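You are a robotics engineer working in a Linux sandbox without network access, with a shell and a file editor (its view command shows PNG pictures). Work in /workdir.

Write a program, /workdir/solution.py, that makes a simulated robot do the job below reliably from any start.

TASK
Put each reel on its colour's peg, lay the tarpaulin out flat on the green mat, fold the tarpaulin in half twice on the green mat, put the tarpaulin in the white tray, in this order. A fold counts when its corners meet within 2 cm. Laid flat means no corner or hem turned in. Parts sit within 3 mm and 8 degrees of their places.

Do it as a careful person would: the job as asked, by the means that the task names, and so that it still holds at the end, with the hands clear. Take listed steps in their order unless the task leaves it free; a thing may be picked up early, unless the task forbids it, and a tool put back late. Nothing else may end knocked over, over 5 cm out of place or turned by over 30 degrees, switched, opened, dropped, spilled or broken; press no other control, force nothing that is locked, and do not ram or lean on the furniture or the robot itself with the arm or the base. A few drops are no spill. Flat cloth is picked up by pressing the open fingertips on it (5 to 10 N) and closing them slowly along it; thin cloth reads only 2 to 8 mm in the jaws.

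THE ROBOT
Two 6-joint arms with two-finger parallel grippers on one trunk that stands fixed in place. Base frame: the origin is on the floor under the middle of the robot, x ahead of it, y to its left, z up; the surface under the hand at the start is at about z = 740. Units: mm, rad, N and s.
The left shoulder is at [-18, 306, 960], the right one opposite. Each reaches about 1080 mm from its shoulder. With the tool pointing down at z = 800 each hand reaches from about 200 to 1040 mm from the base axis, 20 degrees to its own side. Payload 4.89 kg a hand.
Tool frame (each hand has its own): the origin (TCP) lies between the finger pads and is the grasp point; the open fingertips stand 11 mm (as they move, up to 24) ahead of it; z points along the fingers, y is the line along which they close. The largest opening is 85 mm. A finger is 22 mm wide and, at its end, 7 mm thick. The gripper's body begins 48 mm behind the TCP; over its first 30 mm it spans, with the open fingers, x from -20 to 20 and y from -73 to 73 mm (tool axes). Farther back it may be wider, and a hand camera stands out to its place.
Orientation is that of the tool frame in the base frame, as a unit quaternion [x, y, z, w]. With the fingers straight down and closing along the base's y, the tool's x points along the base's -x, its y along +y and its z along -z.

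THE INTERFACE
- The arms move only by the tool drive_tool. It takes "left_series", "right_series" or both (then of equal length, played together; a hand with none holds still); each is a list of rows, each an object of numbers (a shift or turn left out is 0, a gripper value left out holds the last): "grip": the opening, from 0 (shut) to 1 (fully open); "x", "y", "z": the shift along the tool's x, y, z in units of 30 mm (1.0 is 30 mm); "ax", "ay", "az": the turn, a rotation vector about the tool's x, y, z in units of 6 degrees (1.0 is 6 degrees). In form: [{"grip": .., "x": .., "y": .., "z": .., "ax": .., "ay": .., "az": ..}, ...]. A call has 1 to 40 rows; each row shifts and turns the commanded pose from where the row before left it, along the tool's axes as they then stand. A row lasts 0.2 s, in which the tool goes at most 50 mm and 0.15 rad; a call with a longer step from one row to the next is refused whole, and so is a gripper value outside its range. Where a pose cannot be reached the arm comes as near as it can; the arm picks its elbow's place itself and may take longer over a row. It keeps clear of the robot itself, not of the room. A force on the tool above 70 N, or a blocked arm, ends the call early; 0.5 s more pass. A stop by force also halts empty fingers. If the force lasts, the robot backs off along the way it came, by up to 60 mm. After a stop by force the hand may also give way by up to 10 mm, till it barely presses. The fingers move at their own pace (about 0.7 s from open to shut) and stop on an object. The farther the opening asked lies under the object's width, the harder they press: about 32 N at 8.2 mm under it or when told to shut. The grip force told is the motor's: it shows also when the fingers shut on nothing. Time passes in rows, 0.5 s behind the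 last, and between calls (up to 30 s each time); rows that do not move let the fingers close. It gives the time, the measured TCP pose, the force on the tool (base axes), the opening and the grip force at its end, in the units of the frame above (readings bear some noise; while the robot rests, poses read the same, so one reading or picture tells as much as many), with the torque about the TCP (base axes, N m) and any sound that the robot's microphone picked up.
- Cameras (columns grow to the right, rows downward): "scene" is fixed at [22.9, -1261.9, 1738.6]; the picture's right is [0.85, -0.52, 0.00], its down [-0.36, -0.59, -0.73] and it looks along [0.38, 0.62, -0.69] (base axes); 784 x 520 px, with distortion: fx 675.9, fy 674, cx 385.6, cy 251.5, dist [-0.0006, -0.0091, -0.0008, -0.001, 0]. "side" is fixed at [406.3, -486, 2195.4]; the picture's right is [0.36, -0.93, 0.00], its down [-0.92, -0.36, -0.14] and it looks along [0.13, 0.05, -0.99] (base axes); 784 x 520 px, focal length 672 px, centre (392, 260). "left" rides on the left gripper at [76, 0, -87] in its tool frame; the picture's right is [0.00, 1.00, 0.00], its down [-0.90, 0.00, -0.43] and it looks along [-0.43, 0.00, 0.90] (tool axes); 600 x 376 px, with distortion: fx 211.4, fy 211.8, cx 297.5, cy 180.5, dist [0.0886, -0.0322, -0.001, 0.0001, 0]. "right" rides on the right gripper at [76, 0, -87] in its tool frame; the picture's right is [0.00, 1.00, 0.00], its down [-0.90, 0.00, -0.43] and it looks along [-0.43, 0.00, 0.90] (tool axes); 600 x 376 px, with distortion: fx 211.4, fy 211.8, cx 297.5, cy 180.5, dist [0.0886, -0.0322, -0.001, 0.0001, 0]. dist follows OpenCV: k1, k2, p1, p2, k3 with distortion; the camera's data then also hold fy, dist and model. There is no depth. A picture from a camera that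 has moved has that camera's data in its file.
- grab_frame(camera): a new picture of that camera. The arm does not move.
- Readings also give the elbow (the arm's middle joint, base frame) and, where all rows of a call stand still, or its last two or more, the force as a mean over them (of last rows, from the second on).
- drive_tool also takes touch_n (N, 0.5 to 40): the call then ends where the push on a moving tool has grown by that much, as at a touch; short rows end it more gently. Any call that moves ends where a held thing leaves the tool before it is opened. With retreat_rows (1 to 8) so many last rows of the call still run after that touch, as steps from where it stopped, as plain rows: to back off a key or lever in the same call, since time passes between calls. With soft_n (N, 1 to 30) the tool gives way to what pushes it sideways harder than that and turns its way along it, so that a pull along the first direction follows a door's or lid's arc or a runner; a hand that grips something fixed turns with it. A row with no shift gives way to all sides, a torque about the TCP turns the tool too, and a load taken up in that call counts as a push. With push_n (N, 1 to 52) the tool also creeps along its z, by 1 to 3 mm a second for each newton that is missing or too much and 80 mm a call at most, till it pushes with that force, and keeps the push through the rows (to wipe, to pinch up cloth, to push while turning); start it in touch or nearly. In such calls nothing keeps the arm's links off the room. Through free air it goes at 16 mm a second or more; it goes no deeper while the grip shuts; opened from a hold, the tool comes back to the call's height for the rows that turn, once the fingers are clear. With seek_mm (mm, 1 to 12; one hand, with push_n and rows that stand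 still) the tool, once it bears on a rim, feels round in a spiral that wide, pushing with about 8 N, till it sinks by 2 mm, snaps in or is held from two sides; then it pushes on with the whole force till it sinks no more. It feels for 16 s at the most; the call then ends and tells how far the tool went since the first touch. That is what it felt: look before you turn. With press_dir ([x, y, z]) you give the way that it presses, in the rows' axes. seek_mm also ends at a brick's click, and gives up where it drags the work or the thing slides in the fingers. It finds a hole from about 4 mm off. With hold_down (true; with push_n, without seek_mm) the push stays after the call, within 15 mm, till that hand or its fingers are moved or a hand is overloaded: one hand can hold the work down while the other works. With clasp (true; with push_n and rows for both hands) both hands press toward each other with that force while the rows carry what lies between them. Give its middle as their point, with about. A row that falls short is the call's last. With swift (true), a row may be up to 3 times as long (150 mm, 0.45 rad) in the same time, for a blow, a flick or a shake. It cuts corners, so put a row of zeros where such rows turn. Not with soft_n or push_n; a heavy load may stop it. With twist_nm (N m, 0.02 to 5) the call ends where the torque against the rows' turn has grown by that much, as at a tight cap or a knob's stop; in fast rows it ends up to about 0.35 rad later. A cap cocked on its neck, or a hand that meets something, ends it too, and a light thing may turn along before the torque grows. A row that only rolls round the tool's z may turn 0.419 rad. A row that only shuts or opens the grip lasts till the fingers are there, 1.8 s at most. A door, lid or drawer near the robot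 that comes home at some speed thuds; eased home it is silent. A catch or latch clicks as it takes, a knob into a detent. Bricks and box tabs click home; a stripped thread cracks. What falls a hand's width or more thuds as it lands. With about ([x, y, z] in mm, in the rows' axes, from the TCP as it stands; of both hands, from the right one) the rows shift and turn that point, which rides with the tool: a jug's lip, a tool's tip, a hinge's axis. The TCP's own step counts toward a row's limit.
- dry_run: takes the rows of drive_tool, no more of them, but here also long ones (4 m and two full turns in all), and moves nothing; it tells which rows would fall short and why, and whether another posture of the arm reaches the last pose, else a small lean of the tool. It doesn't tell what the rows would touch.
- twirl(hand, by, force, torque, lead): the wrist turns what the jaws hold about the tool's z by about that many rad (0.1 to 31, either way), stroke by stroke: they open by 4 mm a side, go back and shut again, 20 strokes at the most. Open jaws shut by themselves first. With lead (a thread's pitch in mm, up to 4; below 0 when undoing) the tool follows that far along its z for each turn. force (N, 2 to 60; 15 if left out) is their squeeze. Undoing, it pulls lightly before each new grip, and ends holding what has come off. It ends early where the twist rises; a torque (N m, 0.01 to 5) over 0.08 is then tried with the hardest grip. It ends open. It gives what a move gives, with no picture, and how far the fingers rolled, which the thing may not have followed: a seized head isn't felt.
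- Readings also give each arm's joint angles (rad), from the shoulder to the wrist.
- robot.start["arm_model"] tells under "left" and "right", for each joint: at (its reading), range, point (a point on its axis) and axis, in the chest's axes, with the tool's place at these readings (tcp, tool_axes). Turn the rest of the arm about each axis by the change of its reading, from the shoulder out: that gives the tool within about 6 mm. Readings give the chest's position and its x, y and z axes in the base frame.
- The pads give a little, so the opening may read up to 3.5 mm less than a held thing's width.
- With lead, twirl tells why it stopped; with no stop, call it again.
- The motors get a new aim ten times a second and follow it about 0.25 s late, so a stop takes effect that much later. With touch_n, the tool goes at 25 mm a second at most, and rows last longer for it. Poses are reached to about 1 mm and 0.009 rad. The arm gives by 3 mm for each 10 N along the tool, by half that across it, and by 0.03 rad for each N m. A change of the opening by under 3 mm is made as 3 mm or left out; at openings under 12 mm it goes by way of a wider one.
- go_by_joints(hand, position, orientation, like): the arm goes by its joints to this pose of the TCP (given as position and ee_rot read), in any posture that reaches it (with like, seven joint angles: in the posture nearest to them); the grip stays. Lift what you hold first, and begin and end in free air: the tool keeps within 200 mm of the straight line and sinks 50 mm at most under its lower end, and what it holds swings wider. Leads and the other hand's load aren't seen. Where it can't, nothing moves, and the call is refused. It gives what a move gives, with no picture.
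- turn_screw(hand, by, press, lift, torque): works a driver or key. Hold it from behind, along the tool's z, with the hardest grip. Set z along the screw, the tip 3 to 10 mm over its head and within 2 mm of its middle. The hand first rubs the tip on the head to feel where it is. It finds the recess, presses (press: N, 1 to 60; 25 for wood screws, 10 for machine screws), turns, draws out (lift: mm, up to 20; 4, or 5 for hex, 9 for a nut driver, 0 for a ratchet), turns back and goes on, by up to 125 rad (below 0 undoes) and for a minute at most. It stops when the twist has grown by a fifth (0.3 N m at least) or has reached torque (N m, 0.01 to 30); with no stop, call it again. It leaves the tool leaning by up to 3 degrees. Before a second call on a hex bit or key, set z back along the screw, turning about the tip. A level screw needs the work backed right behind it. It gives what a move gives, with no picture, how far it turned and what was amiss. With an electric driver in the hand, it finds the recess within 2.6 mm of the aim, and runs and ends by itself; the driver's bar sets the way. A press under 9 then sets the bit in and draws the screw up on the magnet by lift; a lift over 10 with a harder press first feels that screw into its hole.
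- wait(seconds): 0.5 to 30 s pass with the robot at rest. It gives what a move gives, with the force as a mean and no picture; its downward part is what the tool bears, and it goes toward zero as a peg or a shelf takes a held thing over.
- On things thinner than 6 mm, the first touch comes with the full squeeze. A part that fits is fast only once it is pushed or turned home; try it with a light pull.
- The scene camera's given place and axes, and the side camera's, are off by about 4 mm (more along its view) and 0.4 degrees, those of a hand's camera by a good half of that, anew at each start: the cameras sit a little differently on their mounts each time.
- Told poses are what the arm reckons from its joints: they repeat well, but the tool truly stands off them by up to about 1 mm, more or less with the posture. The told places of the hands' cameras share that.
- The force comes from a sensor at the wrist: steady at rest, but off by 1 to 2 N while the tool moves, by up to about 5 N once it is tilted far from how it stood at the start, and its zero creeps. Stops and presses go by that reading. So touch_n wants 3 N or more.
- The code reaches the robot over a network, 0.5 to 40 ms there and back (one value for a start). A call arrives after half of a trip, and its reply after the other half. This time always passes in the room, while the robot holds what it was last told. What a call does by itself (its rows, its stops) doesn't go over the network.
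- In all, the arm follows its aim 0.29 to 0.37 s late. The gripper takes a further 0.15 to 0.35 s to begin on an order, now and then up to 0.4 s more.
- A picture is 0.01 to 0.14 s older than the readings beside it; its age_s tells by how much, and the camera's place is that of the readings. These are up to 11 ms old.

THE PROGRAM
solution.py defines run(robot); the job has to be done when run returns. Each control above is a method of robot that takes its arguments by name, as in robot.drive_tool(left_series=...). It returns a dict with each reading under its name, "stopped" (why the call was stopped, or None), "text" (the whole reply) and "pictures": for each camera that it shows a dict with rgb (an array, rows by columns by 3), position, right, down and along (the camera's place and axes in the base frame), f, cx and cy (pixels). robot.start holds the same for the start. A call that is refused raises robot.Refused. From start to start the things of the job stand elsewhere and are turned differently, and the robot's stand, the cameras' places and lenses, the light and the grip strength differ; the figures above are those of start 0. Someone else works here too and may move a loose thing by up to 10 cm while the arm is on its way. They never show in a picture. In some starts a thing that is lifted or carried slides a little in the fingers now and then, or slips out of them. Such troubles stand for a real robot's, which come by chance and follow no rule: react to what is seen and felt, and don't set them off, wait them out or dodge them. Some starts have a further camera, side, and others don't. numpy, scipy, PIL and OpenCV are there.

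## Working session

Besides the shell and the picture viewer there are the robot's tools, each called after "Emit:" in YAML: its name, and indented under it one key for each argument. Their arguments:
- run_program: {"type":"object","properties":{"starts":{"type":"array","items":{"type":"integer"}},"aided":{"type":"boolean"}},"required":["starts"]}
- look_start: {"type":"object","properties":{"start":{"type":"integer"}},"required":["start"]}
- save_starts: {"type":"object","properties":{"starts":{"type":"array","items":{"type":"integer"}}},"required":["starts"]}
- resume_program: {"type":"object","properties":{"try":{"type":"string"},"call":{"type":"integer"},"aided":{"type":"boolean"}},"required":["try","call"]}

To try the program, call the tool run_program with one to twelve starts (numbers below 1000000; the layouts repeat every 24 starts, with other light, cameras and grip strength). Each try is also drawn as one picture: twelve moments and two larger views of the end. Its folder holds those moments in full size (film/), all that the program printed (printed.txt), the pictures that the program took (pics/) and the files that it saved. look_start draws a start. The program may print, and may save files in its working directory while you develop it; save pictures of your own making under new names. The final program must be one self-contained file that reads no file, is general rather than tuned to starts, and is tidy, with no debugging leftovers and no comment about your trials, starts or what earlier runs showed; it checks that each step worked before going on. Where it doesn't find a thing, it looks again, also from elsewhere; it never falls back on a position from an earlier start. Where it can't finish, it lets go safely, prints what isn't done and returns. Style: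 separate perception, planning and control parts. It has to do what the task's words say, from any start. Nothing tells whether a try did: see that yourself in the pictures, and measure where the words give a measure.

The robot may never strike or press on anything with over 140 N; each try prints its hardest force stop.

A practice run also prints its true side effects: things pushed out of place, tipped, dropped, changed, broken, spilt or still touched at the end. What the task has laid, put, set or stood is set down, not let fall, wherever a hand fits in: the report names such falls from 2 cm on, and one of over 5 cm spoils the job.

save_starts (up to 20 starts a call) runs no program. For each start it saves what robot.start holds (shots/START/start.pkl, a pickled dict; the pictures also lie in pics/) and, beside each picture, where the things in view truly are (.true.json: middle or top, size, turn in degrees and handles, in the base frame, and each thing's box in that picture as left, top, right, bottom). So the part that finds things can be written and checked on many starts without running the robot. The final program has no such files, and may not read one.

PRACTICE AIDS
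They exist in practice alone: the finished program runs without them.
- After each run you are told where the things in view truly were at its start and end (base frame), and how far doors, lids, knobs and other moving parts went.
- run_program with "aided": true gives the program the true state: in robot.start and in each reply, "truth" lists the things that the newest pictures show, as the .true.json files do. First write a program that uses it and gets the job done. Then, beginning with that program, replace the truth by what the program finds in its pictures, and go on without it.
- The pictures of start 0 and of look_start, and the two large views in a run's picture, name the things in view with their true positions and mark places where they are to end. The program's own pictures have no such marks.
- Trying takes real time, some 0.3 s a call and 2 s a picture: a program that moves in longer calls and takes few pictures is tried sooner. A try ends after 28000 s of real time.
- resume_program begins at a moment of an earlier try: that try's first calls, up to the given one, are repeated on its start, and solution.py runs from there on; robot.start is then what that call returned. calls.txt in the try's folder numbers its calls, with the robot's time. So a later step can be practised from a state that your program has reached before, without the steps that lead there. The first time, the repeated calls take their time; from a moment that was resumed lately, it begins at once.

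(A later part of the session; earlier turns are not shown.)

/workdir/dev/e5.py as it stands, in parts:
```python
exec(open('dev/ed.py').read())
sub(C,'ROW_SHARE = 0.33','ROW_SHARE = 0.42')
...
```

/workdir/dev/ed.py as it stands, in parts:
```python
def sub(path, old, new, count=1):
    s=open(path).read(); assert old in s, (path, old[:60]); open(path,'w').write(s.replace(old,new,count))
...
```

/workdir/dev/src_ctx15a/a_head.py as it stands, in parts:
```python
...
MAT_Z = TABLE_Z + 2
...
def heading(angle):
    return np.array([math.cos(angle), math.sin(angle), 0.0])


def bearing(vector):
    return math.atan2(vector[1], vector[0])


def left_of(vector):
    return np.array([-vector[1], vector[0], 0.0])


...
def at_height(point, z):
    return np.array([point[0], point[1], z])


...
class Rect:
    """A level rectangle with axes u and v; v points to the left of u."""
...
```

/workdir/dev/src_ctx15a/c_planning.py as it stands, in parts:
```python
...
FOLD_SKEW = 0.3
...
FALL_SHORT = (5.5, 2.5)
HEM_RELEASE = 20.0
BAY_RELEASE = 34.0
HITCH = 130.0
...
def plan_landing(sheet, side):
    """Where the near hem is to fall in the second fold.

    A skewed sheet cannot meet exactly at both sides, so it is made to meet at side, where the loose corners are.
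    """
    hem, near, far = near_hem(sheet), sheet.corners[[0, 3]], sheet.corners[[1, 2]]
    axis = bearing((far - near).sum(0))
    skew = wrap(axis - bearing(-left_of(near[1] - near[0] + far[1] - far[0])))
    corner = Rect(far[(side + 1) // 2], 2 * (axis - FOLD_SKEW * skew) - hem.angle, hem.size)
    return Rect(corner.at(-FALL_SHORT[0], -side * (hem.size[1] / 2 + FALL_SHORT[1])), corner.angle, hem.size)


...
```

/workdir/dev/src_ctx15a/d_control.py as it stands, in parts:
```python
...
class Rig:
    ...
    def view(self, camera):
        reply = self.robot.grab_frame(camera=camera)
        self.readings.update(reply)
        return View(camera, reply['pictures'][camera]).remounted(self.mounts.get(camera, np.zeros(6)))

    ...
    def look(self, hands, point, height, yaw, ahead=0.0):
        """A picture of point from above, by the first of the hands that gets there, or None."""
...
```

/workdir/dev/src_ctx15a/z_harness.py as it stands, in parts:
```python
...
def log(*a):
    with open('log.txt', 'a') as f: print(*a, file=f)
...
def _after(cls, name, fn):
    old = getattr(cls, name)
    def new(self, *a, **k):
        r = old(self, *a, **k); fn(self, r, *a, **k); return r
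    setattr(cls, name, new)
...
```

View /workdir/dev/o.jpg

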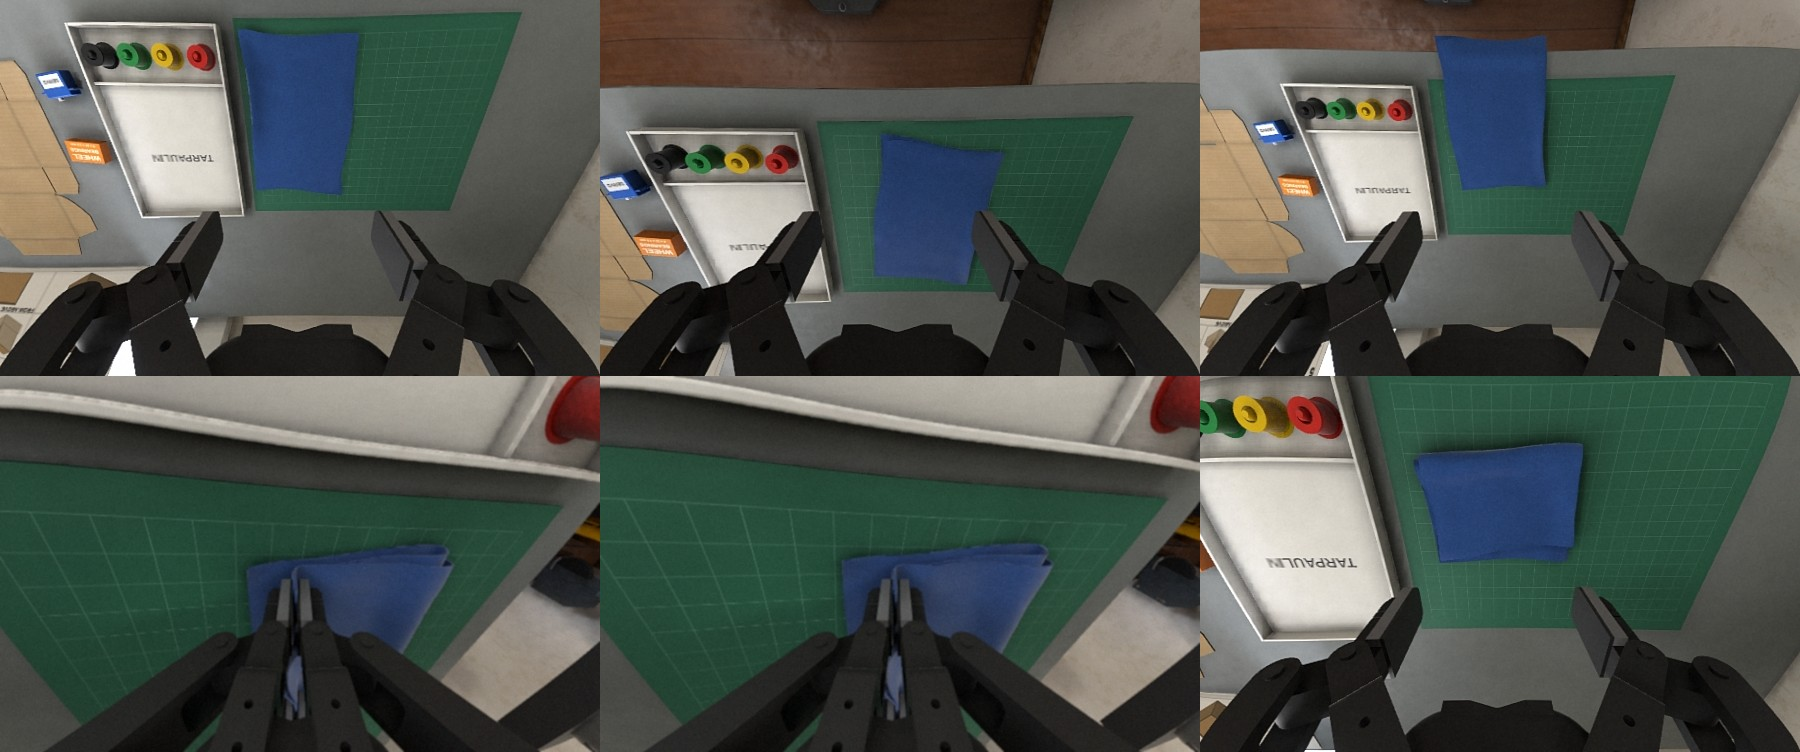

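```bash
cd /workdir && sed -n '/    def look(/,/^    def [a-k]/p' dev/src/d_control.py | head -40; grep -n "def camera_pose\|def looking\|def look" dev/src/*.py; sed -n '/    def view(/,/^    def /p' dev/src/d_control.py; sed -n '/^class View/,/^class TopView/p' dev/src/b_perception.py | grep -n "def "; cat dev/mont.py
```

```text
    def look(self, hands, point, height, yaw, ahead=0.0):
        """A picture of point from above, by the first of the hands that gets there, or None."""
        for hand in hands:
            pose = self.space.look_pose(hand, point, height, yaw, ahead)
            if pose:
                self.rise(HANDS)
                self.travel({hand: pose}, FULL_OPENING)
                return self.view(hand)
        return None

    def press(self, poses, opening, force):
        """Set the fingertips on what lies at {hand: pose}, and press."""
        self.travel({hand: raised(pose, 62) for hand, pose in poses.items()}, opening)
        if self.follow({hand: [raised(pose, 5)] for hand, pose in poses.items()}, 20):
            raise Failed('a hand met something on its way down')
        for _ in range(5):
            self.hold_still(poses, 4, push_n=force)
            if all(-self.force(hand) @ pose.R[:, 2] > 0.6 * force for hand, pose in poses.items()):
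                return
        raise Failed('the fingertips did not come to bear on anything')

    def slide(self, plan, opening=SLIDE_OPENING):
        self.make_room(plan.paths)
        self.press({hand: poses[0] for hand, poses in plan.paths.items()}, opening, SLIDE_FORCE)
        paths = {hand: [Pose(at_height(pose.p, self.pose(hand).p[2]), pose.R) for pose in poses[1:]]
                 for hand, poses in plan.paths.items()}
        self.follow(paths, 16, push_n=SLIDE_FORCE)
        self.rise(paths)

    def pinch(self, plan):
        """Gather the cloth between the fingers; returns whether every hand holds it."""
        self.press({hand: raised(tips_at(spot, plan.axes[hand], FOLD_OPENING), 11 * abs(plan.axes[hand][2, 0]))
                    for hand, spot in plan.spots.items()}, FOLD_OPENING, PINCH_FORCE)
        openings = np.linspace(FOLD_OPENING, 0, CLOSING_ROWS + 1)[1:]
        rows = [{'grip': float(opening / FULL_OPENING), 'x': 0.001} for opening in openings] + [{'x': 0.0}] * 3
        self.drive({hand: rows for hand in plan.spots}, push_n=PINCH_FORCE)
        return self.holds_cloth(plan.spots)

    def holds_cloth(self, hands, least=1.2):
dev/src/c_planning.py:134:    def look_pose(self, hand, point, height, yaw, ahead=0.0):
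dev/src/d_control.py:132:    def look(self, hands, point, height, yaw, ahead=0.0):
dev/src/e_job.py:136:    def look_for_reel(self, colour):
    def view(self, camera):
        reply = self.robot.grab_frame(camera=camera)
        self.readings.update(reply)
        return View(camera, reply['pictures'][camera]).remounted(self.mounts.get(camera, np.zeros(6)))

    def drive(self, rows, **options):
4:    def __init__(self, camera, picture):
18:    def remounted(self, mount):
25:    def past_fingertips(self):
31:    def project(self, points):
45:    def sample(self, points):
51:    def on_plane(self, pixels, z):
#!/usr/bin/env python3
import sys,glob,os,cv2,numpy as np
# mont.py run cols width idx... (indices into the sorted picture list, negative from the end)
d=glob.glob(f'/workdir/runs/{sys.argv[1]}*')[0]; cols=int(sys.argv[2]); w=int(sys.argv[3])
fs=sorted(glob.glob(d+'/pics/*.png'),key=lambda f:int(os.path.basename(f).split('_')[0]))
ims=[]
for i in sys.argv[4:]:
    f=next((g for g in fs if int(os.path.basename(g).split('_')[0])==int(i[1:])),None) if i[0]=='n' else fs[int(i)]; im=cv2.imread(f)
    if os.environ.get('C'): x,y,a,b=map(int,os.environ['C'].split(',')); im=im[y:b,x:a]
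    h=ims[0].shape[0] if ims else int(w*im.shape[0]/im.shape[1])
    im=cv2.resize(im,(w,h),interpolation=cv2.INTER_CUBIC); cv2.putText(im,os.path.basename(f)[:-4],(4,14),0,0.45,(0,0,255),1); ims.append(im)
while len(ims)%cols: ims.append(ims[0]*0)
cv2.imwrite('/workdir/dev/o.jpg',np.vstack([np.hstack(ims[i:i+cols]) for i in range(0,len(ims),cols)]),[1,90])
```

```bash
cd /workdir && sed -n 134,143p dev/src/c_planning.py && python3 - <<'E'
exec(open('dev/ed.py').read())
sub(C,"""    corner = Rect(far[(side + 1) // 2], 2 * (axis - FOLD_SKEW * skew) - hem.angle, hem.size)""",
"""    corner = Rect(far[(side + 1) // 2], 2 * (axis - FOLD_SKEW * skew) - hem.angle + side * TWIST, hem.size)""")
sub(C,"HEM_RELEASE = 20.0\n","TWIST = 0.0\nHEM_RELEASE = 20.0\n")
E
cat > dev/v_twist.py <<'E'
def variant(k):
    return {'TWIST': (0.0, 0.06, 0.1, 0.14)[k % 4]}
def _mc(job, plan, _, side):
    log('PIC held'); job.rig.view('right' if side > 0 else 'left')
    job.crease_way = -side * left_of(heading(plan.stations[-1].angle)); job.fold_way = heading(plan.stations[-1].angle)
_after(Job, 'match_corners', _mc)
def _side(job, r, exp):
    if job.folds_done == 2:
        spot = at_height(job.sheet.rect.centre + 80 * job.crease_way + 30 * job.fold_way, MAT_Z)
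        for hand in job.hands:
            for height, ahead in ((150, 150), (170, 110)):
                v = job.rig.look([hand], spot, height, bearing(-job.crease_way), ahead)
                if v: log('PIC side'); return
_after(Job, 'check_fold', _side)
E
dev/build.sh dev/v_twist.py
```

```text
    def look_pose(self, hand, point, height, yaw, ahead=0.0):
        """A pose with the camera at this height over point, leaning out or in as far as the reach demands."""
        outward = heading(bearing(point - self.arms[hand].base))
        for lean in sorted(np.arange(-8, 19) * 0.05, key=abs):
            axes = pointing(yaw, lean * outward)
            pose = Pose(point - axes @ (CAMERA_IN_TOOL + [-ahead, 0, height]), axes)
            if pose.p[2] > PEG_TOP_Z + 20 and self.fits(hand, [pose], reserve=5):
                return pose
        return None

2072 solution.py
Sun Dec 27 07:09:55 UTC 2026
```

Emit:
run_program:
  starts: [961,962,963,964,965,966,967,968,969,970,973,975]
  aided: true

```text
start 961: the program ran to its end; ended at 324 s after 171 calls; force stops 0; side effects: none; picture: runs/065_start961/film.png
truly, at the start (base frame, mm): red strap reel middle [747.0, 151.0, 755.0], turned 56.0 degrees; yellow strap reel middle [865.0, 43.0, 755.0], turned 118.0 degrees; green strap reel middle [790.0, 273.0, 755.0], turned -120.0 degrees; black strap reel middle [780.0, 67.0, 755.0], turned -90.0 degrees; tarpaulin middle [736.0, 522.0, 741.0], its own corners [[909.0, 647.0, 710.0], [563.0, 647.0, 757.0], [560.0, 387.0, 742.0], [919.0, 401.0, 743.0]], 98% lying open; green mat top [760.0, 190.0, 742.0], turned -90.0 degrees; white tray top [803.0, -145.0, 745.0], turned -90.0 degrees; white tray middle [765.0, -145.0, 758.0], turned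 -90.0 degrees; spare servo middle [682.0, -305.0, 750.0], turned -82.0 degrees; bearing packet middle [790.0, -305.0, 749.0], turned -96.0 degrees; spares box left front ear middle [675.0, -387.0, 741.0], turned to -0.0 degrees (shut 90.0, open 0.0); spares box left side middle [764.0, -387.0, 741.0], turned to -0.0 degrees (shut 90.0, open 0.0)
truly, at the end (base frame, mm): red strap reel middle [641.0, -72.0, 758.0], turned 56.0 degrees; yellow strap reel middle [641.0, -120.0, 758.0], turned 118.0 degrees; green strap reel middle [640.0, -170.0, 758.0], turned -120.0 degrees; black strap reel middle [640.0, -219.0, 758.0], turned -90.0 degrees; tarpaulin middle [800.0, -140.0, 752.0], its own corners [[748.0, -55.0, 766.0], [744.0, -63.0, 763.0], [742.0, -55.0, 760.0], [752.0, -56.0, 751.0]], 25% lying open; green mat top [760.0, 190.0, 742.0], turned -90.0 degrees; white tray top [803.0, -145.0, 745.0], turned -90.0 degrees; spare servo middle [682.0, -305.0, 750.0], turned -82.0 degrees; spares box left front ear middle [675.0, -387.0, 741.0], turned to -0.0 degrees (shut 90.0, open 0.0); spares box inner wall middle [616.0, -500.0, 741.0], turned to -0.0 degrees (shut 90.0, open 0.0); spares box wall top middle [645.0, -500.0, 741.0], turned to -0.0 degrees (shut 90.0, open 0.0); spares box front wall middle [675.0, -500.0, 741.0], turned to -0.0 degrees (shut 90.0, open 0.0); spares box left side middle [764.0, -387.0, 741.0], turned to -0.0 degrees (shut 90.0, open 0.0); bearing packet middle [790.0, -305.0, 749.0], turned -96.0 degrees
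truly, parts that move: spares box left front ear turns from 90 (shut) to 0 (open) degrees: -0 at the start, -0 to -0 on the way, -0 at the end; spares box left side turns from 90 (shut) to 0 (open) degrees: -0 at the start, -0 to -0 on the way, -0 at the end; spares box inner wall turns from 90 (shut) to 0 (open) degrees: -0 at the start, -0 to -0 on the way, -0 at the end; spares box wall top turns from 90 (shut) to 0 (open) degrees: -0 at the start, -0 to -0 on the way, -0 at the end; spares box front wall turns from 90 (shut) to 0 (open) degrees: -0 at the start, -0 to -0 on the way, -0 at the end; spares box left back ear turns from 90 (shut) to 0 (open) degrees: 0 at the start, 0 to 0 on the way, 0 at the end; spares box left lid wing turns from 90 (shut) to 0 (open) degrees: 0 at the start, 0 to 0 on the way, 0 at the end; spares box right front ear turns from 90 (shut) to 0 (open) degrees: -0 at the start, -0 to -0 on the way, -0 at the end
Done.

start 962: the program ran to its end; ended at 312 s after 168 calls; force stops 0; side effects: none; picture: runs/065_start962/film.png
truly, at the start (base frame, mm): red strap reel middle [742.0, 225.0, 755.0], turned -7.0 degrees; yellow strap reel middle [786.0, 170.0, 755.0], turned -126.0 degrees; green strap reel middle [670.0, 137.0, 755.0], turned -120.0 degrees; black strap reel middle [819.0, 83.0, 755.0], turned 10.0 degrees; tarpaulin middle [671.0, 569.0, 741.0], its own corners [[862.0, 699.0, 742.0], [511.0, 699.0, 743.0], [483.0, 449.0, 741.0], [843.0, 431.0, 743.0]], 100% lying open; green mat top [710.0, 240.0, 742.0], turned -90.0 degrees; white tray top [753.0, -95.0, 745.0], turned -90.0 degrees; white tray middle [715.0, -95.0, 758.0], turned -90.0 degrees; spare servo middle [632.0, -255.0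, 750.0], turned -82.0 degrees; bearing packet middle [740.0, -255.0, 749.0], turned -96.0 degrees; spares box left front ear middle [625.0, -337.0, 741.0], turned to -0.0 degrees (shut 90.0, open 0.0); spares box left side middle [714.0, -337.0, 741.0], turned to -0.0 degrees (shut 90.0, open 0.0); spares box left back ear middle [802.0, -337.0, 741.0], turned to 0.0 degrees (shut 90.0, open 0.0); spares box left lid wing middle [892.0, -347.0, 741.0], turned to 0.0 degrees (shut 90.0, open 0.0)
truly, at the end (base frame, mm): red strap reel middle [589.0, -22.0, 758.0], turned -8.0 degrees; yellow strap reel middle [589.0, -70.0, 758.0], turned -127.0 degrees; green strap reel middle [589.0, -120.0, 758.0], turned -121.0 degrees; black strap reel middle [589.0, -169.0, 758.0], turned 9.0 degrees; tarpaulin middle [750.0, -89.0, 753.0], its own corners [[690.0, -5.0, 748.0], [692.0, -13.0, 747.0], [693.0, -1.0, 746.0], [705.0, -6.0, 746.0]], 26% lying open; green mat top [710.0, 240.0, 742.0], turned -90.0 degrees; white tray top [753.0, -95.0, 745.0], turned -90.0 degrees; spare servo middle [632.0, -255.0, 750.0], turned -82.0 degrees; spares box left front ear middle [625.0, -337.0, 741.0], turned to -0.0 degrees (shut 90.0, open 0.0); spares box inner wall middle [566.0, -450.0, 741.0], turned to -0.0 degrees (shut 90.0, open 0.0); spares box wall top middle [595.0, -450.0, 741.0], turned to -0.0 degrees (shut 90.0, open 0.0); spares box front wall middle [625.0, -450.0, 741.0], turned to -0.0 degrees (shut 90.0, open 0.0); spares box left side middle [714.0, -337.0, 741.0], turned to -0.0 degrees (shut 90.0, open 0.0); bearing packet middle [740.0, -255.0, 749.0], turned -96.0 degrees; white tray middle [715.0, -95.0, 758.0], turned -90.0 degrees
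truly, parts that move: spares box left front ear turns from 90 (shut) to 0 (open) degrees: -0 at the start, -0 to -0 on the way, -0 at the end; spares box left side turns from 90 (shut) to 0 (open) degrees: -0 at the start, -0 to -0 on the way, -0 at the end; spares box left back ear turns from 90 (shut) to 0 (open) degrees: 0 at the start, 0 to 0 on the way, 0 at the end; spares box left lid wing turns from 90 (shut) to 0 (open) degrees: 0 at the start, 0 to 0 on the way, 0 at the end; spares box inner wall turns from 90 (shut) to 0 (open) degrees: -0 at the start, -0 to -0 on the way, -0 at the end; spares box wall top turns from 90 (shut) to 0 (open) degrees: -0 at the start, -0 to -0 on the way, -0 at the end; spares box front wall turns from 90 (shut) to 0 (open) degrees: -0 at the start, -0 to -0 on the way, -0 at the end; spares box back wall turns from 90 (shut) to 0 (open) degrees: -0 at the start, -0 to -0 on the way, -0 at the end
Done.

start 963: the program ran to its end; ended at 313 s after 169 calls; force stops 0; side effects: none; picture: runs/065_start963/film.png
truly, at the start (base frame, mm): red strap reel middle [677.0, 112.0, 755.0], turned 63.0 degrees; yellow strap reel middle [624.0, 169.0, 755.0], turned -133.0 degrees; green strap reel middle [589.0, 241.0, 755.0], turned 76.0 degrees; black strap reel middle [775.0, 118.0, 755.0], turned 178.0 degrees; tarpaulin middle [674.0, 570.0, 742.0], its own corners [[857.0, 699.0, 756.0], [510.0, 698.0, 743.0], [493.0, 439.0, 742.0], [854.0, 442.0, 744.0]], 100% lying open; green mat top [710.0, 240.0, 742.0], turned -90.0 degrees; white tray top [753.0, -95.0, 745.0], turned -90.0 degrees; white tray middle [715.0, -95.0, 758.0], turned -90.0 degrees; spare servo middle [633.0, -254.0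, 750.0], turned -82.0 degrees; bearing packet middle [740.0, -255.0, 749.0], turned -96.0 degrees
truly, at the end (base frame, mm): red strap reel middle [589.0, -23.0, 758.0], turned 63.0 degrees; yellow strap reel middle [591.0, -72.0, 758.0], turned -133.0 degrees; green strap reel middle [591.0, -121.0, 758.0], turned 76.0 degrees; black strap reel middle [590.0, -169.0, 758.0], turned 179.0 degrees; tarpaulin middle [755.0, -91.0, 753.0], its own corners [[699.0, -5.0, 749.0], [700.0, -13.0, 749.0], [697.0, -6.0, 746.0], [709.0, -8.0, 746.0]], 24% lying open; green mat top [710.0, 240.0, 742.0], turned -90.0 degrees; white tray top [753.0, -95.0, 745.0], turned -90.0 degrees; spare servo middle [633.0, -254.0, 750.0], turned -82.0 degrees; spares box left front ear middle [625.0, -337.0, 741.0], turned to -0.0 degrees (shut 90.0, open 0.0); spares box inner wall middle [566.0, -450.0, 741.0], turned to -0.0 degrees (shut 90.0, open 0.0); spares box wall top middle [595.0, -450.0, 741.0], turned to -0.0 degrees (shut 90.0, open 0.0); spares box front wall middle [625.0, -450.0, 741.0], turned to -0.0 degrees (shut 90.0, open 0.0); spares box left side middle [714.0, -337.0, 741.0], turned to -0.0 degrees (shut 90.0, open 0.0); bearing packet middle [740.0, -255.0, 749.0], turned -96.0 degrees; white tray middle [715.0, -95.0, 758.0], turned -90.0 degrees
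truly, parts that move: spares box left front ear turns from 90 (shut) to 0 (open) degrees: -0 at the start, -0 to -0 on the way, -0 at the end; spares box inner wall turns from 90 (shut) to 0 (open) degrees: -0 at the start, -0 to -0 on the way, -0 at the end; spares box left side turns from 90 (shut) to 0 (open) degrees: -0 at the start, -0 to -0 on the way, -0 at the end; spares box wall top turns from 90 (shut) to 0 (open) degrees: -0 at the start, -0 to -0 on the way, -0 at the end; spares box front wall turns from 90 (shut) to 0 (open) degrees: -0 at the start, -0 to -0 on the way, -0 at the end; spares box left back ear turns from 90 (shut) to 0 (open) degrees: 0 at the start, 0 to 0 on the way, 0 at the end; spares box left lid wing turns from 90 (shut) to 0 (open) degrees: 0 at the start, 0 to 0 on the way, 0 at the end; spares box back wall turns from 90 (shut) to 0 (open) degrees: -0 at the start, -0 to -0 on the way, -0 at the end
Done.

start 964: the program ran to its end; ended at 322 s after 171 calls; force stops 0; side effects: none; picture: runs/065_start964/film.png
truly, at the start (base frame, mm): red strap reel middle [800.0, 205.0, 755.0], turned 14.0 degrees; yellow strap reel middle [726.0, 212.0, 755.0], turned -153.0 degrees; green strap reel middle [841.0, 105.0, 755.0], turned 78.0 degrees; black strap reel middle [631.0, 281.0, 755.0], turned 128.0 degrees; tarpaulin middle [714.0, 602.0, 741.0], its own corners [[901.0, 741.0, 738.0], [541.0, 741.0, 739.0], [532.0, 471.0, 744.0], [893.0, 472.0, 743.0]], 100% lying open; green mat top [710.0, 290.0, 742.0], turned -90.0 degrees; white tray top [753.0, -45.0, 745.0], turned -90.0 degrees; white tray middle [715.0, -45.0, 758.0], turned -90.0 degrees; spare servo middle [632.0, -205.0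, 750.0], turned -82.0 degrees; bearing packet middle [740.0, -205.0, 749.0], turned -96.0 degrees; spares box left front ear middle [625.0, -287.0, 741.0], turned to -0.0 degrees (shut 90.0, open 0.0); spares box left side middle [714.0, -287.0, 741.0], turned to -0.0 degrees (shut 90.0, open 0.0)
truly, at the end (base frame, mm): red strap reel middle [591.0, 28.0, 758.0], turned 15.0 degrees; yellow strap reel middle [591.0, -20.0, 758.0], turned 176.0 degrees; green strap reel middle [590.0, -69.0, 758.0], turned 78.0 degrees; black strap reel middle [590.0, -118.0, 758.0], turned 128.0 degrees; tarpaulin middle [753.0, -41.0, 754.0], its own corners [[699.0, 46.0, 769.0], [698.0, 38.0, 766.0], [695.0, 46.0, 765.0], [702.0, 41.0, 757.0]], 24% lying open; green mat top [710.0, 290.0, 742.0], turned -90.0 degrees; white tray top [753.0, -45.0, 745.0], turned -90.0 degrees; spare servo middle [632.0, -205.0, 750.0], turned -82.0 degrees; spares box left front ear middle [625.0, -287.0, 741.0], turned to -0.0 degrees (shut 90.0, open 0.0); spares box inner wall middle [566.0, -400.0, 741.0], turned to -0.0 degrees (shut 90.0, open 0.0); spares box wall top middle [595.0, -400.0, 741.0], turned to -0.0 degrees (shut 90.0, open 0.0); spares box front wall middle [625.0, -400.0, 741.0], turned to -0.0 degrees (shut 90.0, open 0.0); spares box left side middle [714.0, -287.0, 741.0], turned to -0.0 degrees (shut 90.0, open 0.0); bearing packet middle [740.0, -205.0, 749.0], turned -96.0 degrees; spares box middle [714.0, -400.0, 741.0], turned -90.0 degrees
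truly, parts that move: spares box left front ear turns from 90 (shut) to 0 (open) degrees: -0 at the start, -0 to -0 on the way, -0 at the end; spares box left side turns from 90 (shut) to 0 (open) degrees: -0 at the start, -0 to -0 on the way, -0 at the end; spares box inner wall turns from 90 (shut) to 0 (open) degrees: -0 at the start, -0 to -0 on the way, -0 at the end; spares box wall top turns from 90 (shut) to 0 (open) degrees: -0 at the start, -0 to -0 on the way, -0 at the end; spares box front wall turns from 90 (shut) to 0 (open) degrees: -0 at the start, -0 to -0 on the way, -0 at the end; spares box left back ear turns from 90 (shut) to 0 (open) degrees: 0 at the start, 0 to 0 on the way, 0 at the end; spares box left lid wing turns from 90 (shut) to 0 (open) degrees: 0 at the start, 0 to 0 on the way, 0 at the end; spares box back wall turns from 90 (shut) to 0 (open) degrees: -0 at the start, -0 to -0 on the way, -0 at the end
Done.

start 965: the program ran to its end; ended at 336 s after 182 calls; force stops 0; side effects: none; picture: runs/065_start965/film.png
truly, at the start (base frame, mm): red strap reel middle [605.0, 229.0, 755.0], turned 138.0 degrees; yellow strap reel middle [571.0, 157.0, 755.0], turned -148.0 degrees; green strap reel middle [695.0, 210.0, 755.0], turned -138.0 degrees; black strap reel middle [743.0, 138.0, 755.0], turned 52.0 degrees; tarpaulin middle [664.0, 613.0, 741.0], its own corners [[843.0, 749.0, 758.0], [490.0, 748.0, 739.0], [485.0, 478.0, 744.0], [846.0, 488.0, 742.0]], 100% lying open; green mat top [660.0, 290.0, 742.0], turned -90.0 degrees; white tray top [703.0, -45.0, 745.0], turned -90.0 degrees; white tray middle [665.0, -45.0, 758.0], turned -90.0 degrees; spare servo middle [582.0, -205.0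, 750.0], turned -82.0 degrees; bearing packet middle [690.0, -205.0, 749.0], turned -96.0 degrees; spares box left front ear middle [575.0, -287.0, 741.0], turned to -0.0 degrees (shut 90.0, open 0.0); spares box left side middle [664.0, -287.0, 741.0], turned to -0.0 degrees (shut 90.0, open 0.0); spares box left back ear middle [752.0, -287.0, 741.0], turned to 0.0 degrees (shut 90.0, open 0.0); spares box left lid wing middle [842.0, -297.0, 741.0], turned to 0.0 degrees (shut 90.0, open 0.0); spares box front wall middle [575.0, -400.0, 741.0], turned to -0.0 degrees (shut 90.0, open 0.0); spares box wall top middle [545.0, -400.0, 741.0], turned to -0.0 degrees (shut 90.0, open 0.0)
truly, at the end (base frame, mm): red strap reel middle [541.0, 28.0, 758.0], turned 137.0 degrees; yellow strap reel middle [540.0, -20.0, 758.0], turned -148.0 degrees; green strap reel middle [540.0, -70.0, 758.0], turned -138.0 degrees; black strap reel middle [541.0, -119.0, 758.0], turned 54.0 degrees; tarpaulin middle [701.0, -46.0, 753.0], its own corners [[641.0, 42.0, 749.0], [642.0, 36.0, 748.0], [640.0, 37.0, 746.0], [653.0, 32.0, 746.0]], 25% lying open; green mat top [660.0, 290.0, 742.0], turned -90.0 degrees; white tray top [703.0, -45.0, 745.0], turned -90.0 degrees; spares box left front ear middle [575.0, -287.0, 741.0], turned to -0.0 degrees (shut 90.0, open 0.0); spare servo middle [582.0, -205.0, 750.0], turned -82.0 degrees; spares box inner wall middle [516.0, -400.0, 741.0], turned to -0.0 degrees (shut 90.0, open 0.0); spares box wall top middle [545.0, -400.0, 741.0], turned to -0.0 degrees (shut 90.0, open 0.0); spares box front wall middle [575.0, -400.0, 741.0], turned to -0.0 degrees (shut 90.0, open 0.0); spares box left side middle [664.0, -287.0, 741.0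], turned to -0.0 degrees (shut 90.0, open 0.0); bearing packet middle [690.0, -205.0, 749.0], turned -96.0 degrees; spares box middle [664.0, -400.0, 741.0], turned -90.0 degrees; spares box right front ear middle [575.0, -513.0, 741.0], turned to -0.0 degrees (shut 90.0, open 0.0)
truly, parts that move: spares box left front ear turns from 90 (shut) to 0 (open) degrees: -0 at the start, -0 to -0 on the way, -0 at the end; spares box left side turns from 90 (shut) to 0 (open) degrees: -0 at the start, -0 to -0 on the way, -0 at the end; spares box left back ear turns from 90 (shut) to 0 (open) degrees: 0 at the start, 0 to 0 on the way, 0 at the end; spares box left lid wing turns from 90 (shut) to 0 (open) degrees: 0 at the start, 0 to 0 on the way, 0 at the end; spares box front wall turns from 90 (shut) to 0 (open) degrees: -0 at the start, -0 to -0 on the way, -0 at the end; spares box wall top turns from 90 (shut) to 0 (open) degrees: -0 at the start, -0 to -0 on the way, -0 at the end; spares box inner wall turns from 90 (shut) to 0 (open) degrees: -0 at the start, -0 to -0 on the way, -0 at the end; spares box right front ear turns from 90 (shut) to 0 (open) degrees: -0 at the start, -0 to -0 on the way, -0 at the end
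The black reel: the fingers missed it.
Done.

start 966: the program ran to its end; ended at 369 s after 198 calls; force stops 0; side effects: none; picture: runs/065_start966/film.png
truly, at the start (base frame, mm): red strap reel middle [785.0, 91.0, 755.0], turned -55.0 degrees; yellow strap reel middle [732.0, 235.0, 755.0], turned -132.0 degrees; green strap reel middle [707.0, 154.0, 755.0], turned -127.0 degrees; black strap reel middle [874.0, 143.0, 755.0], turned -52.0 degrees; tarpaulin middle [765.0, 554.0, 741.0], its own corners [[952.0, 693.0, 736.0], [592.0, 693.0, 737.0], [583.0, 423.0, 744.0], [944.0, 424.0, 743.0]], 100% lying open; green mat top [760.0, 240.0, 742.0], turned -90.0 degrees; white tray top [803.0, -95.0, 745.0], turned -90.0 degrees; white tray middle [765.0, -95.0, 758.0], turned -90.0 degrees; spare servo middle [682.0, -255.0, 750.0], turned -82.0 degrees
truly, at the end (base frame, mm): red strap reel middle [640.0, -22.0, 758.0], turned -165.0 degrees; yellow strap reel middle [640.0, -70.0, 758.0], turned -133.0 degrees; green strap reel middle [640.0, -120.0, 758.0], turned -124.0 degrees; black strap reel middle [639.0, -169.0, 758.0], turned -52.0 degrees; tarpaulin middle [804.0, -91.0, 752.0], its own corners [[749.0, -3.0, 749.0], [750.0, -11.0, 748.0], [745.0, -3.0, 746.0], [758.0, -8.0, 746.0]], 25% lying open; green mat top [760.0, 240.0, 742.0], turned -90.0 degrees; white tray top [803.0, -95.0, 745.0], turned -90.0 degrees; spare servo middle [682.0, -255.0, 750.0], turned -82.0 degrees; spares box left front ear middle [675.0, -337.0, 741.0], turned to -0.0 degrees (shut 90.0, open 0.0); spares box inner wall middle [616.0, -450.0, 741.0], turned to -0.0 degrees (shut 90.0, open 0.0); spares box wall top middle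 [645.0, -450.0, 741.0], turned to -0.0 degrees (shut 90.0, open 0.0); spares box front wall middle [675.0, -450.0, 741.0], turned to -0.0 degrees (shut 90.0, open 0.0); spares box left side middle [764.0, -337.0, 741.0], turned to -0.0 degrees (shut 90.0, open 0.0)
truly, parts that move: spares box left front ear turns from 90 (shut) to 0 (open) degrees: -0 at the start, -0 to -0 on the way, -0 at the end; spares box left side turns from 90 (shut) to 0 (open) degrees: -0 at the start, -0 to -0 on the way, -0 at the end; spares box inner wall turns from 90 (shut) to 0 (open) degrees: -0 at the start, -0 to -0 on the way, -0 at the end; spares box wall top turns from 90 (shut) to 0 (open) degrees: -0 at the start, -0 to -0 on the way, -0 at the end; spares box front wall turns from 90 (shut) to 0 (open) degrees: -0 at the start, -0 to -0 on the way, -0 at the end; spares box left back ear turns from 90 (shut) to 0 (open) degrees: 0 at the start, 0 to 0 on the way, 0 at the end; spares box left lid wing turns from 90 (shut) to 0 (open) degrees: 0 at the start, 0 to 0 on the way, 0 at the end; spares box back wall turns from 90 (shut) to 0 (open) degrees: -0 at the start, -0 to -0 on the way, -0 at the end
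The green reel: it is no longer where it was seen.
The red reel: stopped in row 4 (left hand): the held thing left the tool; the commanded pose is now the measured one.
Done.

start 967: the program ran to its end; ended at 347 s after 180 calls; force stops 0; side effects: none; picture: runs/065_start967/film.png
truly, at the start (base frame, mm): red strap reel middle [814.0, 46.0, 755.0], turned 126.0 degrees; yellow strap reel middle [698.0, 188.0, 755.0], turned 93.0 degrees; green strap reel middle [709.0, 120.0, 755.0], turned 126.0 degrees; black strap reel middle [641.0, 100.0, 755.0], turned -12.0 degrees; tarpaulin middle [796.0, 516.0, 741.0], its own corners [[959.0, 640.0, 723.0], [620.0, 648.0, 740.0], [621.0, 378.0, 744.0], [980.0, 396.0, 741.0]], 100% lying open; green mat top [760.0, 190.0, 742.0], turned -90.0 degrees; white tray top [803.0, -145.0, 745.0], turned -90.0 degrees; white tray middle [765.0, -145.0, 758.0], turned -90.0 degrees; spare servo middle [682.0, -305.0, 750.0], turned -82.0 degrees; bearing packet middle [790.0, -305.0, 749.0], turned -96.0 degrees; spares box left front ear middle [675.0, -387.0, 741.0], turned to -0.0 degrees (shut 90.0, open 0.0); spares box left side middle [764.0, -387.0, 741.0], turned to -0.0 degrees (shut 90.0, open 0.0)
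truly, at the end (base frame, mm): red strap reel middle [640.0, -72.0, 758.0], turned 126.0 degrees; yellow strap reel middle [641.0, -121.0, 758.0], turned 93.0 degrees; green strap reel middle [641.0, -170.0, 758.0], turned 126.0 degrees; black strap reel middle [640.0, -219.0, 758.0], turned -6.0 degrees; tarpaulin middle [806.0, -143.0, 753.0], its own corners [[748.0, -60.0, 749.0], [747.0, -67.0, 749.0], [741.0, -61.0, 746.0], [753.0, -64.0, 746.0]], 24% lying open; green mat top [760.0, 190.0, 742.0], turned -90.0 degrees; white tray top [803.0, -145.0, 745.0], turned -90.0 degrees; spare servo middle [682.0, -305.0, 750.0], turned -82.0 degrees; spares box left front ear middle [675.0, -387.0, 741.0], turned to -0.0 degrees (shut 90.0, open 0.0); spares box inner wall middle [616.0, -500.0, 741.0], turned to -0.0 degrees (shut 90.0, open 0.0); spares box wall top middle [645.0, -500.0, 741.0], turned to -0.0 degrees (shut 90.0, open 0.0); spares box front wall middle [675.0, -500.0, 741.0], turned to -0.0 degrees (shut 90.0, open 0.0); spares box left side middle [764.0, -387.0, 741.0], turned to -0.0 degrees (shut 90.0, open 0.0); bearing packet middle [790.0, -305.0, 749.0], turned -96.0 degrees
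truly, parts that move: spares box left front ear turns from 90 (shut) to 0 (open) degrees: -0 at the start, -0 to -0 on the way, -0 at the end; spares box left side turns from 90 (shut) to 0 (open) degrees: -0 at the start, -0 to -0 on the way, -0 at the end; spares box inner wall turns from 90 (shut) to 0 (open) degrees: -0 at the start, -0 to -0 on the way, -0 at the end; spares box wall top turns from 90 (shut) to 0 (open) degrees: -0 at the start, -0 to -0 on the way, -0 at the end; spares box front wall turns from 90 (shut) to 0 (open) degrees: -0 at the start, -0 to -0 on the way, -0 at the end; spares box left back ear turns from 90 (shut) to 0 (open) degrees: 0 at the start, 0 to 0 on the way, 0 at the end; spares box left lid wing turns from 90 (shut) to 0 (open) degrees: 0 at the start, 0 to 0 on the way, 0 at the end; spares box back wall turns from 90 (shut) to 0 (open) degrees: -0 at the start, -0 to -0 on the way, -0 at the end
The black reel: stopped in row 8 (left hand): the held thing left the tool; the commanded pose is now the measured one.
Done.

start 968: the program ran to its end; ended at 327 s after 170 calls; force stops 0; side effects: none; picture: runs/065_start968/film.png
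truly, at the start (base frame, mm): red strap reel middle [565.0, 49.0, 755.0], turned -35.0 degrees; yellow strap reel middle [624.0, 29.0, 755.0], turned 26.0 degrees; green strap reel middle [508.0, 63.0, 755.0], turned -41.0 degrees; black strap reel middle [523.0, 128.0, 755.0], turned -4.0 degrees; tarpaulin middle [512.0, 473.0, 741.0], its own corners [[688.0, 595.0, 727.0], [359.0, 597.0, 713.0], [326.0, 350.0, 738.0], [687.0, 341.0, 744.0]], 98% lying open; green mat top [560.0, 140.0, 742.0], turned -90.0 degrees; white tray top [603.0, -195.0, 745.0], turned -90.0 degrees; white tray middle [565.0, -195.0, 758.0], turned -90.0 degrees; bearing packet middle [590.0, -355.0, 749.0], turned -96.0 degrees; spare servo middle [482.0, -355.0, 750.0], turned -82.0 degrees; spares box left side middle [564.0, -437.0, 741.0], turned to -0.0 degrees (shut 90.0, open 0.0); spares box left front ear middle [475.0, -437.0, 741.0], turned to -0.0 degrees (shut 90.0, open 0.0); spares box left back ear middle [652.0, -437.0, 741.0], turned to 0.0 degrees (shut 90.0, open 0.0)
truly, at the end (base frame, mm): red strap reel middle [439.0, -122.0, 758.0], turned -36.0 degrees; yellow strap reel middle [440.0, -170.0, 758.0], turned -18.0 degrees; green strap reel middle [440.0, -220.0, 758.0], turned -86.0 degrees; black strap reel middle [439.0, -268.0, 758.0], turned -4.0 degrees; tarpaulin middle [599.0, -191.0, 750.0], its own corners [[536.0, -103.0, 752.0], [538.0, -109.0, 750.0], [538.0, -101.0, 748.0], [542.0, -104.0, 746.0]], 27% lying open; green mat top [560.0, 140.0, 742.0], turned -90.0 degrees; white tray top [603.0, -195.0, 745.0], turned -90.0 degrees; spares box left front ear middle [475.0, -437.0, 741.0], turned to -0.0 degrees (shut 90.0, open 0.0); spare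 servo middle [482.0, -355.0, 750.0], turned -82.0 degrees; spares box front wall middle [475.0, -550.0, 741.0], turned to -0.0 degrees (shut 90.0, open 0.0); spares box wall top middle [445.0, -550.0, 741.0], turned to -0.0 degrees (shut 90.0, open 0.0); spares box left side middle [564.0, -437.0, 741.0], turned to -0.0 degrees (shut 90.0, open 0.0); spares box inner wall middle [416.0, -550.0, 741.0], turned to -0.0 degrees (shut 90.0, open 0.0); spares box middle [564.0, -550.0, 741.0], turned -90.0 degrees; bearing packet middle [590.0, -355.0, 749.0], turned -96.0 degrees; spares box left back ear middle [652.0, -437.0, 741.0], turned to 0.0 degrees (shut 90.0, open 0.0)
truly, parts that move: spares box left side turns from 90 (shut) to 0 (open) degrees: -0 at the start, -0 to -0 on the way, -0 at the end; spares box left front ear turns from 90 (shut) to 0 (open) degrees: -0 at the start, -0 to -0 on the way, -0 at the end; spares box left back ear turns from 90 (shut) to 0 (open) degrees: 0 at the start, 0 to 0 on the way, 0 at the end; spares box inner wall turns from 90 (shut) to 0 (open) degrees: -0 at the start, -0 to -0 on the way, -0 at the end; spares box wall top turns from 90 (shut) to 0 (open) degrees: -0 at the start, -0 to -0 on the way, -0 at the end; spares box front wall turns from 90 (shut) to 0 (open) degrees: -0 at the start, -0 to -0 on the way, -0 at the end; spares box left lid wing turns from 90 (shut) to 0 (open) degrees: 0 at the start, 0 to 0 on the way, 0 at the end; spares box right front ear turns from 90 (shut) to 0 (open) degrees: -0 at the start, -0 to -0 on the way, -0 at the end
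Done.

start 969: the program ran to its end; ended at 350 s after 196 calls; force stops 0; side effects: none; picture: runs/065_start969/film.png
truly, at the start (base frame, mm): red strap reel middle [661.0, 23.0, 755.0], turned -153.0 degrees; yellow strap reel middle [770.0, 134.0, 755.0], turned 167.0 degrees; green strap reel middle [615.0, 103.0, 755.0], turned 127.0 degrees; black strap reel middle [768.0, -3.0, 755.0], turned 47.0 degrees; tarpaulin middle [662.0, 459.0, 741.0], its own corners [[853.0, 591.0, 736.0], [494.0, 596.0, 734.0], [476.0, 336.0, 740.0], [836.0, 325.0, 743.0]], 100% lying open; green mat top [710.0, 140.0, 742.0], turned -90.0 degrees; white tray top [753.0, -195.0, 745.0], turned -90.0 degrees; white tray middle [715.0, -195.0, 758.0], turned -90.0 degrees; spare servo middle [632.0, -355.0, 750.0], turned -82.0 degrees
truly, at the end (base frame, mm): red strap reel middle [589.0, -121.0, 758.0], turned -165.0 degrees; yellow strap reel middle [589.0, -170.0, 758.0], turned 165.0 degrees; green strap reel middle [590.0, -219.0, 758.0], turned 128.0 degrees; black strap reel middle [590.0, -269.0, 758.0], turned 45.0 degrees; tarpaulin middle [749.0, -192.0, 753.0], its own corners [[695.0, -107.0, 748.0], [696.0, -115.0, 749.0], [692.0, -106.0, 746.0], [702.0, -113.0, 746.0]], 23% lying open; green mat top [710.0, 140.0, 742.0], turned -90.0 degrees; white tray top [753.0, -195.0, 745.0], turned -90.0 degrees; spare servo middle [632.0, -355.0, 750.0], turned -82.0 degrees; spares box left front ear middle [625.0, -437.0, 741.0], turned to -0.0 degrees (shut 90.0, open 0.0); spares box inner wall middle [566.0, -550.0, 741.0], turned to -0.0 degrees (shut 90.0, open 0.0); spares box wall top middle [595.0, -550.0, 741.0], turned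 to -0.0 degrees (shut 90.0, open 0.0); spares box front wall middle [625.0, -550.0, 741.0], turned to -0.0 degrees (shut 90.0, open 0.0); spares box left side middle [714.0, -437.0, 741.0], turned to -0.0 degrees (shut 90.0, open 0.0); bearing packet middle [740.0, -355.0, 749.0], turned -96.0 degrees; white tray middle [715.0, -195.0, 758.0], turned -90.0 degrees; spares box middle [714.0, -550.0, 741.0], turned -90.0 degrees
truly, parts that move: spares box left front ear turns from 90 (shut) to 0 (open) degrees: -0 at the start, -0 to -0 on the way, -0 at the end; spares box left side turns from 90 (shut) to 0 (open) degrees: -0 at the start, -0 to -0 on the way, -0 at the end; spares box inner wall turns from 90 (shut) to 0 (open) degrees: -0 at the start, -0 to -0 on the way, -0 at the end; spares box wall top turns from 90 (shut) to 0 (open) degrees: -0 at the start, -0 to -0 on the way, -0 at the end; spares box front wall turns from 90 (shut) to 0 (open) degrees: -0 at the start, -0 to -0 on the way, -0 at the end; spares box left back ear turns from 90 (shut) to 0 (open) degrees: 0 at the start, 0 to 0 on the way, 0 at the end; spares box left lid wing turns from 90 (shut) to 0 (open) degrees: 0 at the start, 0 to 0 on the way, 0 at the end; spares box right front ear turns from 90 (shut) to 0 (open) degrees: -0 at the start, -0 to -0 on the way, -0 at the end
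Done.

start 970: the program ran to its end; ended at 314 s after 166 calls; force stops 0; side effects: none; picture: runs/065_start970/film.png
truly, at the start (base frame, mm): red strap reel middle [689.0, 93.0, 755.0], turned 13.0 degrees; yellow strap reel middle [779.0, 223.0, 755.0], turned -94.0 degrees; green strap reel middle [794.0, 128.0, 755.0], turned 144.0 degrees; black strap reel middle [714.0, 148.0, 755.0], turned -67.0 degrees; tarpaulin middle [719.0, 521.0, 741.0], its own corners [[893.0, 642.0, 715.0], [558.0, 648.0, 764.0], [538.0, 392.0, 745.0], [899.0, 396.0, 743.0]], 98% lying open; green mat top [710.0, 190.0, 742.0], turned -90.0 degrees; white tray top [753.0, -145.0, 745.0], turned -90.0 degrees; white tray middle [715.0, -145.0, 758.0], turned -90.0 degrees; spare servo middle [632.0, -305.0, 750.0], turned -82.0 degrees; bearing packet middle [740.0, -305.0, 749.0], turned -96.0 degrees; spares box left front ear middle [625.0, -387.0, 741.0], turned to -0.0 degrees (shut 90.0, open 0.0)
truly, at the end (base frame, mm): red strap reel middle [589.0, -72.0, 758.0], turned 14.0 degrees; yellow strap reel middle [589.0, -121.0, 758.0], turned -94.0 degrees; green strap reel middle [589.0, -170.0, 758.0], turned 142.0 degrees; black strap reel middle [590.0, -219.0, 758.0], turned -68.0 degrees; tarpaulin middle [751.0, -141.0, 753.0], its own corners [[694.0, -52.0, 749.0], [694.0, -60.0, 748.0], [693.0, -54.0, 746.0], [707.0, -58.0, 746.0]], 25% lying open; green mat top [710.0, 190.0, 742.0], turned -90.0 degrees; white tray top [753.0, -145.0, 745.0], turned -90.0 degrees; spare servo middle [632.0, -305.0, 750.0], turned -82.0 degrees; spares box left front ear middle [625.0, -387.0, 741.0], turned to -0.0 degrees (shut 90.0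, open 0.0); spares box inner wall middle [566.0, -500.0, 741.0], turned to -0.0 degrees (shut 90.0, open 0.0); spares box wall top middle [595.0, -500.0, 741.0], turned to -0.0 degrees (shut 90.0, open 0.0); spares box front wall middle [625.0, -500.0, 741.0], turned to -0.0 degrees (shut 90.0, open 0.0); spares box left side middle [714.0, -387.0, 741.0], turned to -0.0 degrees (shut 90.0, open 0.0); bearing packet middle [740.0, -305.0, 749.0], turned -96.0 degrees; spares box middle [714.0, -500.0, 741.0], turned -90.0 degrees; spares box right front ear middle [625.0, -613.0, 741.0], turned to -0.0 degrees (shut 90.0, open 0.0)
truly, parts that move: spares box left front ear turns from 90 (shut) to 0 (open) degrees: -0 at the start, -0 to -0 on the way, -0 at the end; spares box left side turns from 90 (shut) to 0 (open) degrees: -0 at the start, -0 to -0 on the way, -0 at the end; spares box inner wall turns from 90 (shut) to 0 (open) degrees: -0 at the start, -0 to -0 on the way, -0 at the end; spares box wall top turns from 90 (shut) to 0 (open) degrees: -0 at the start, -0 to -0 on the way, -0 at the end; spares box front wall turns from 90 (shut) to 0 (open) degrees: -0 at the start, -0 to -0 on the way, -0 at the end; spares box left back ear turns from 90 (shut) to 0 (open) degrees: 0 at the start, 0 to 0 on the way, 0 at the end; spares box left lid wing turns from 90 (shut) to 0 (open) degrees: 0 at the start, 0 to 0 on the way, 0 at the end; spares box right front ear turns from 90 (shut) to 0 (open) degrees: -0 at the start, -0 to -0 on the way, -0 at the end
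Done.

start 973: the program ran to its end; ended at 330 s after 180 calls; force stops 0; side effects: none; picture: runs/065_start973/film.png
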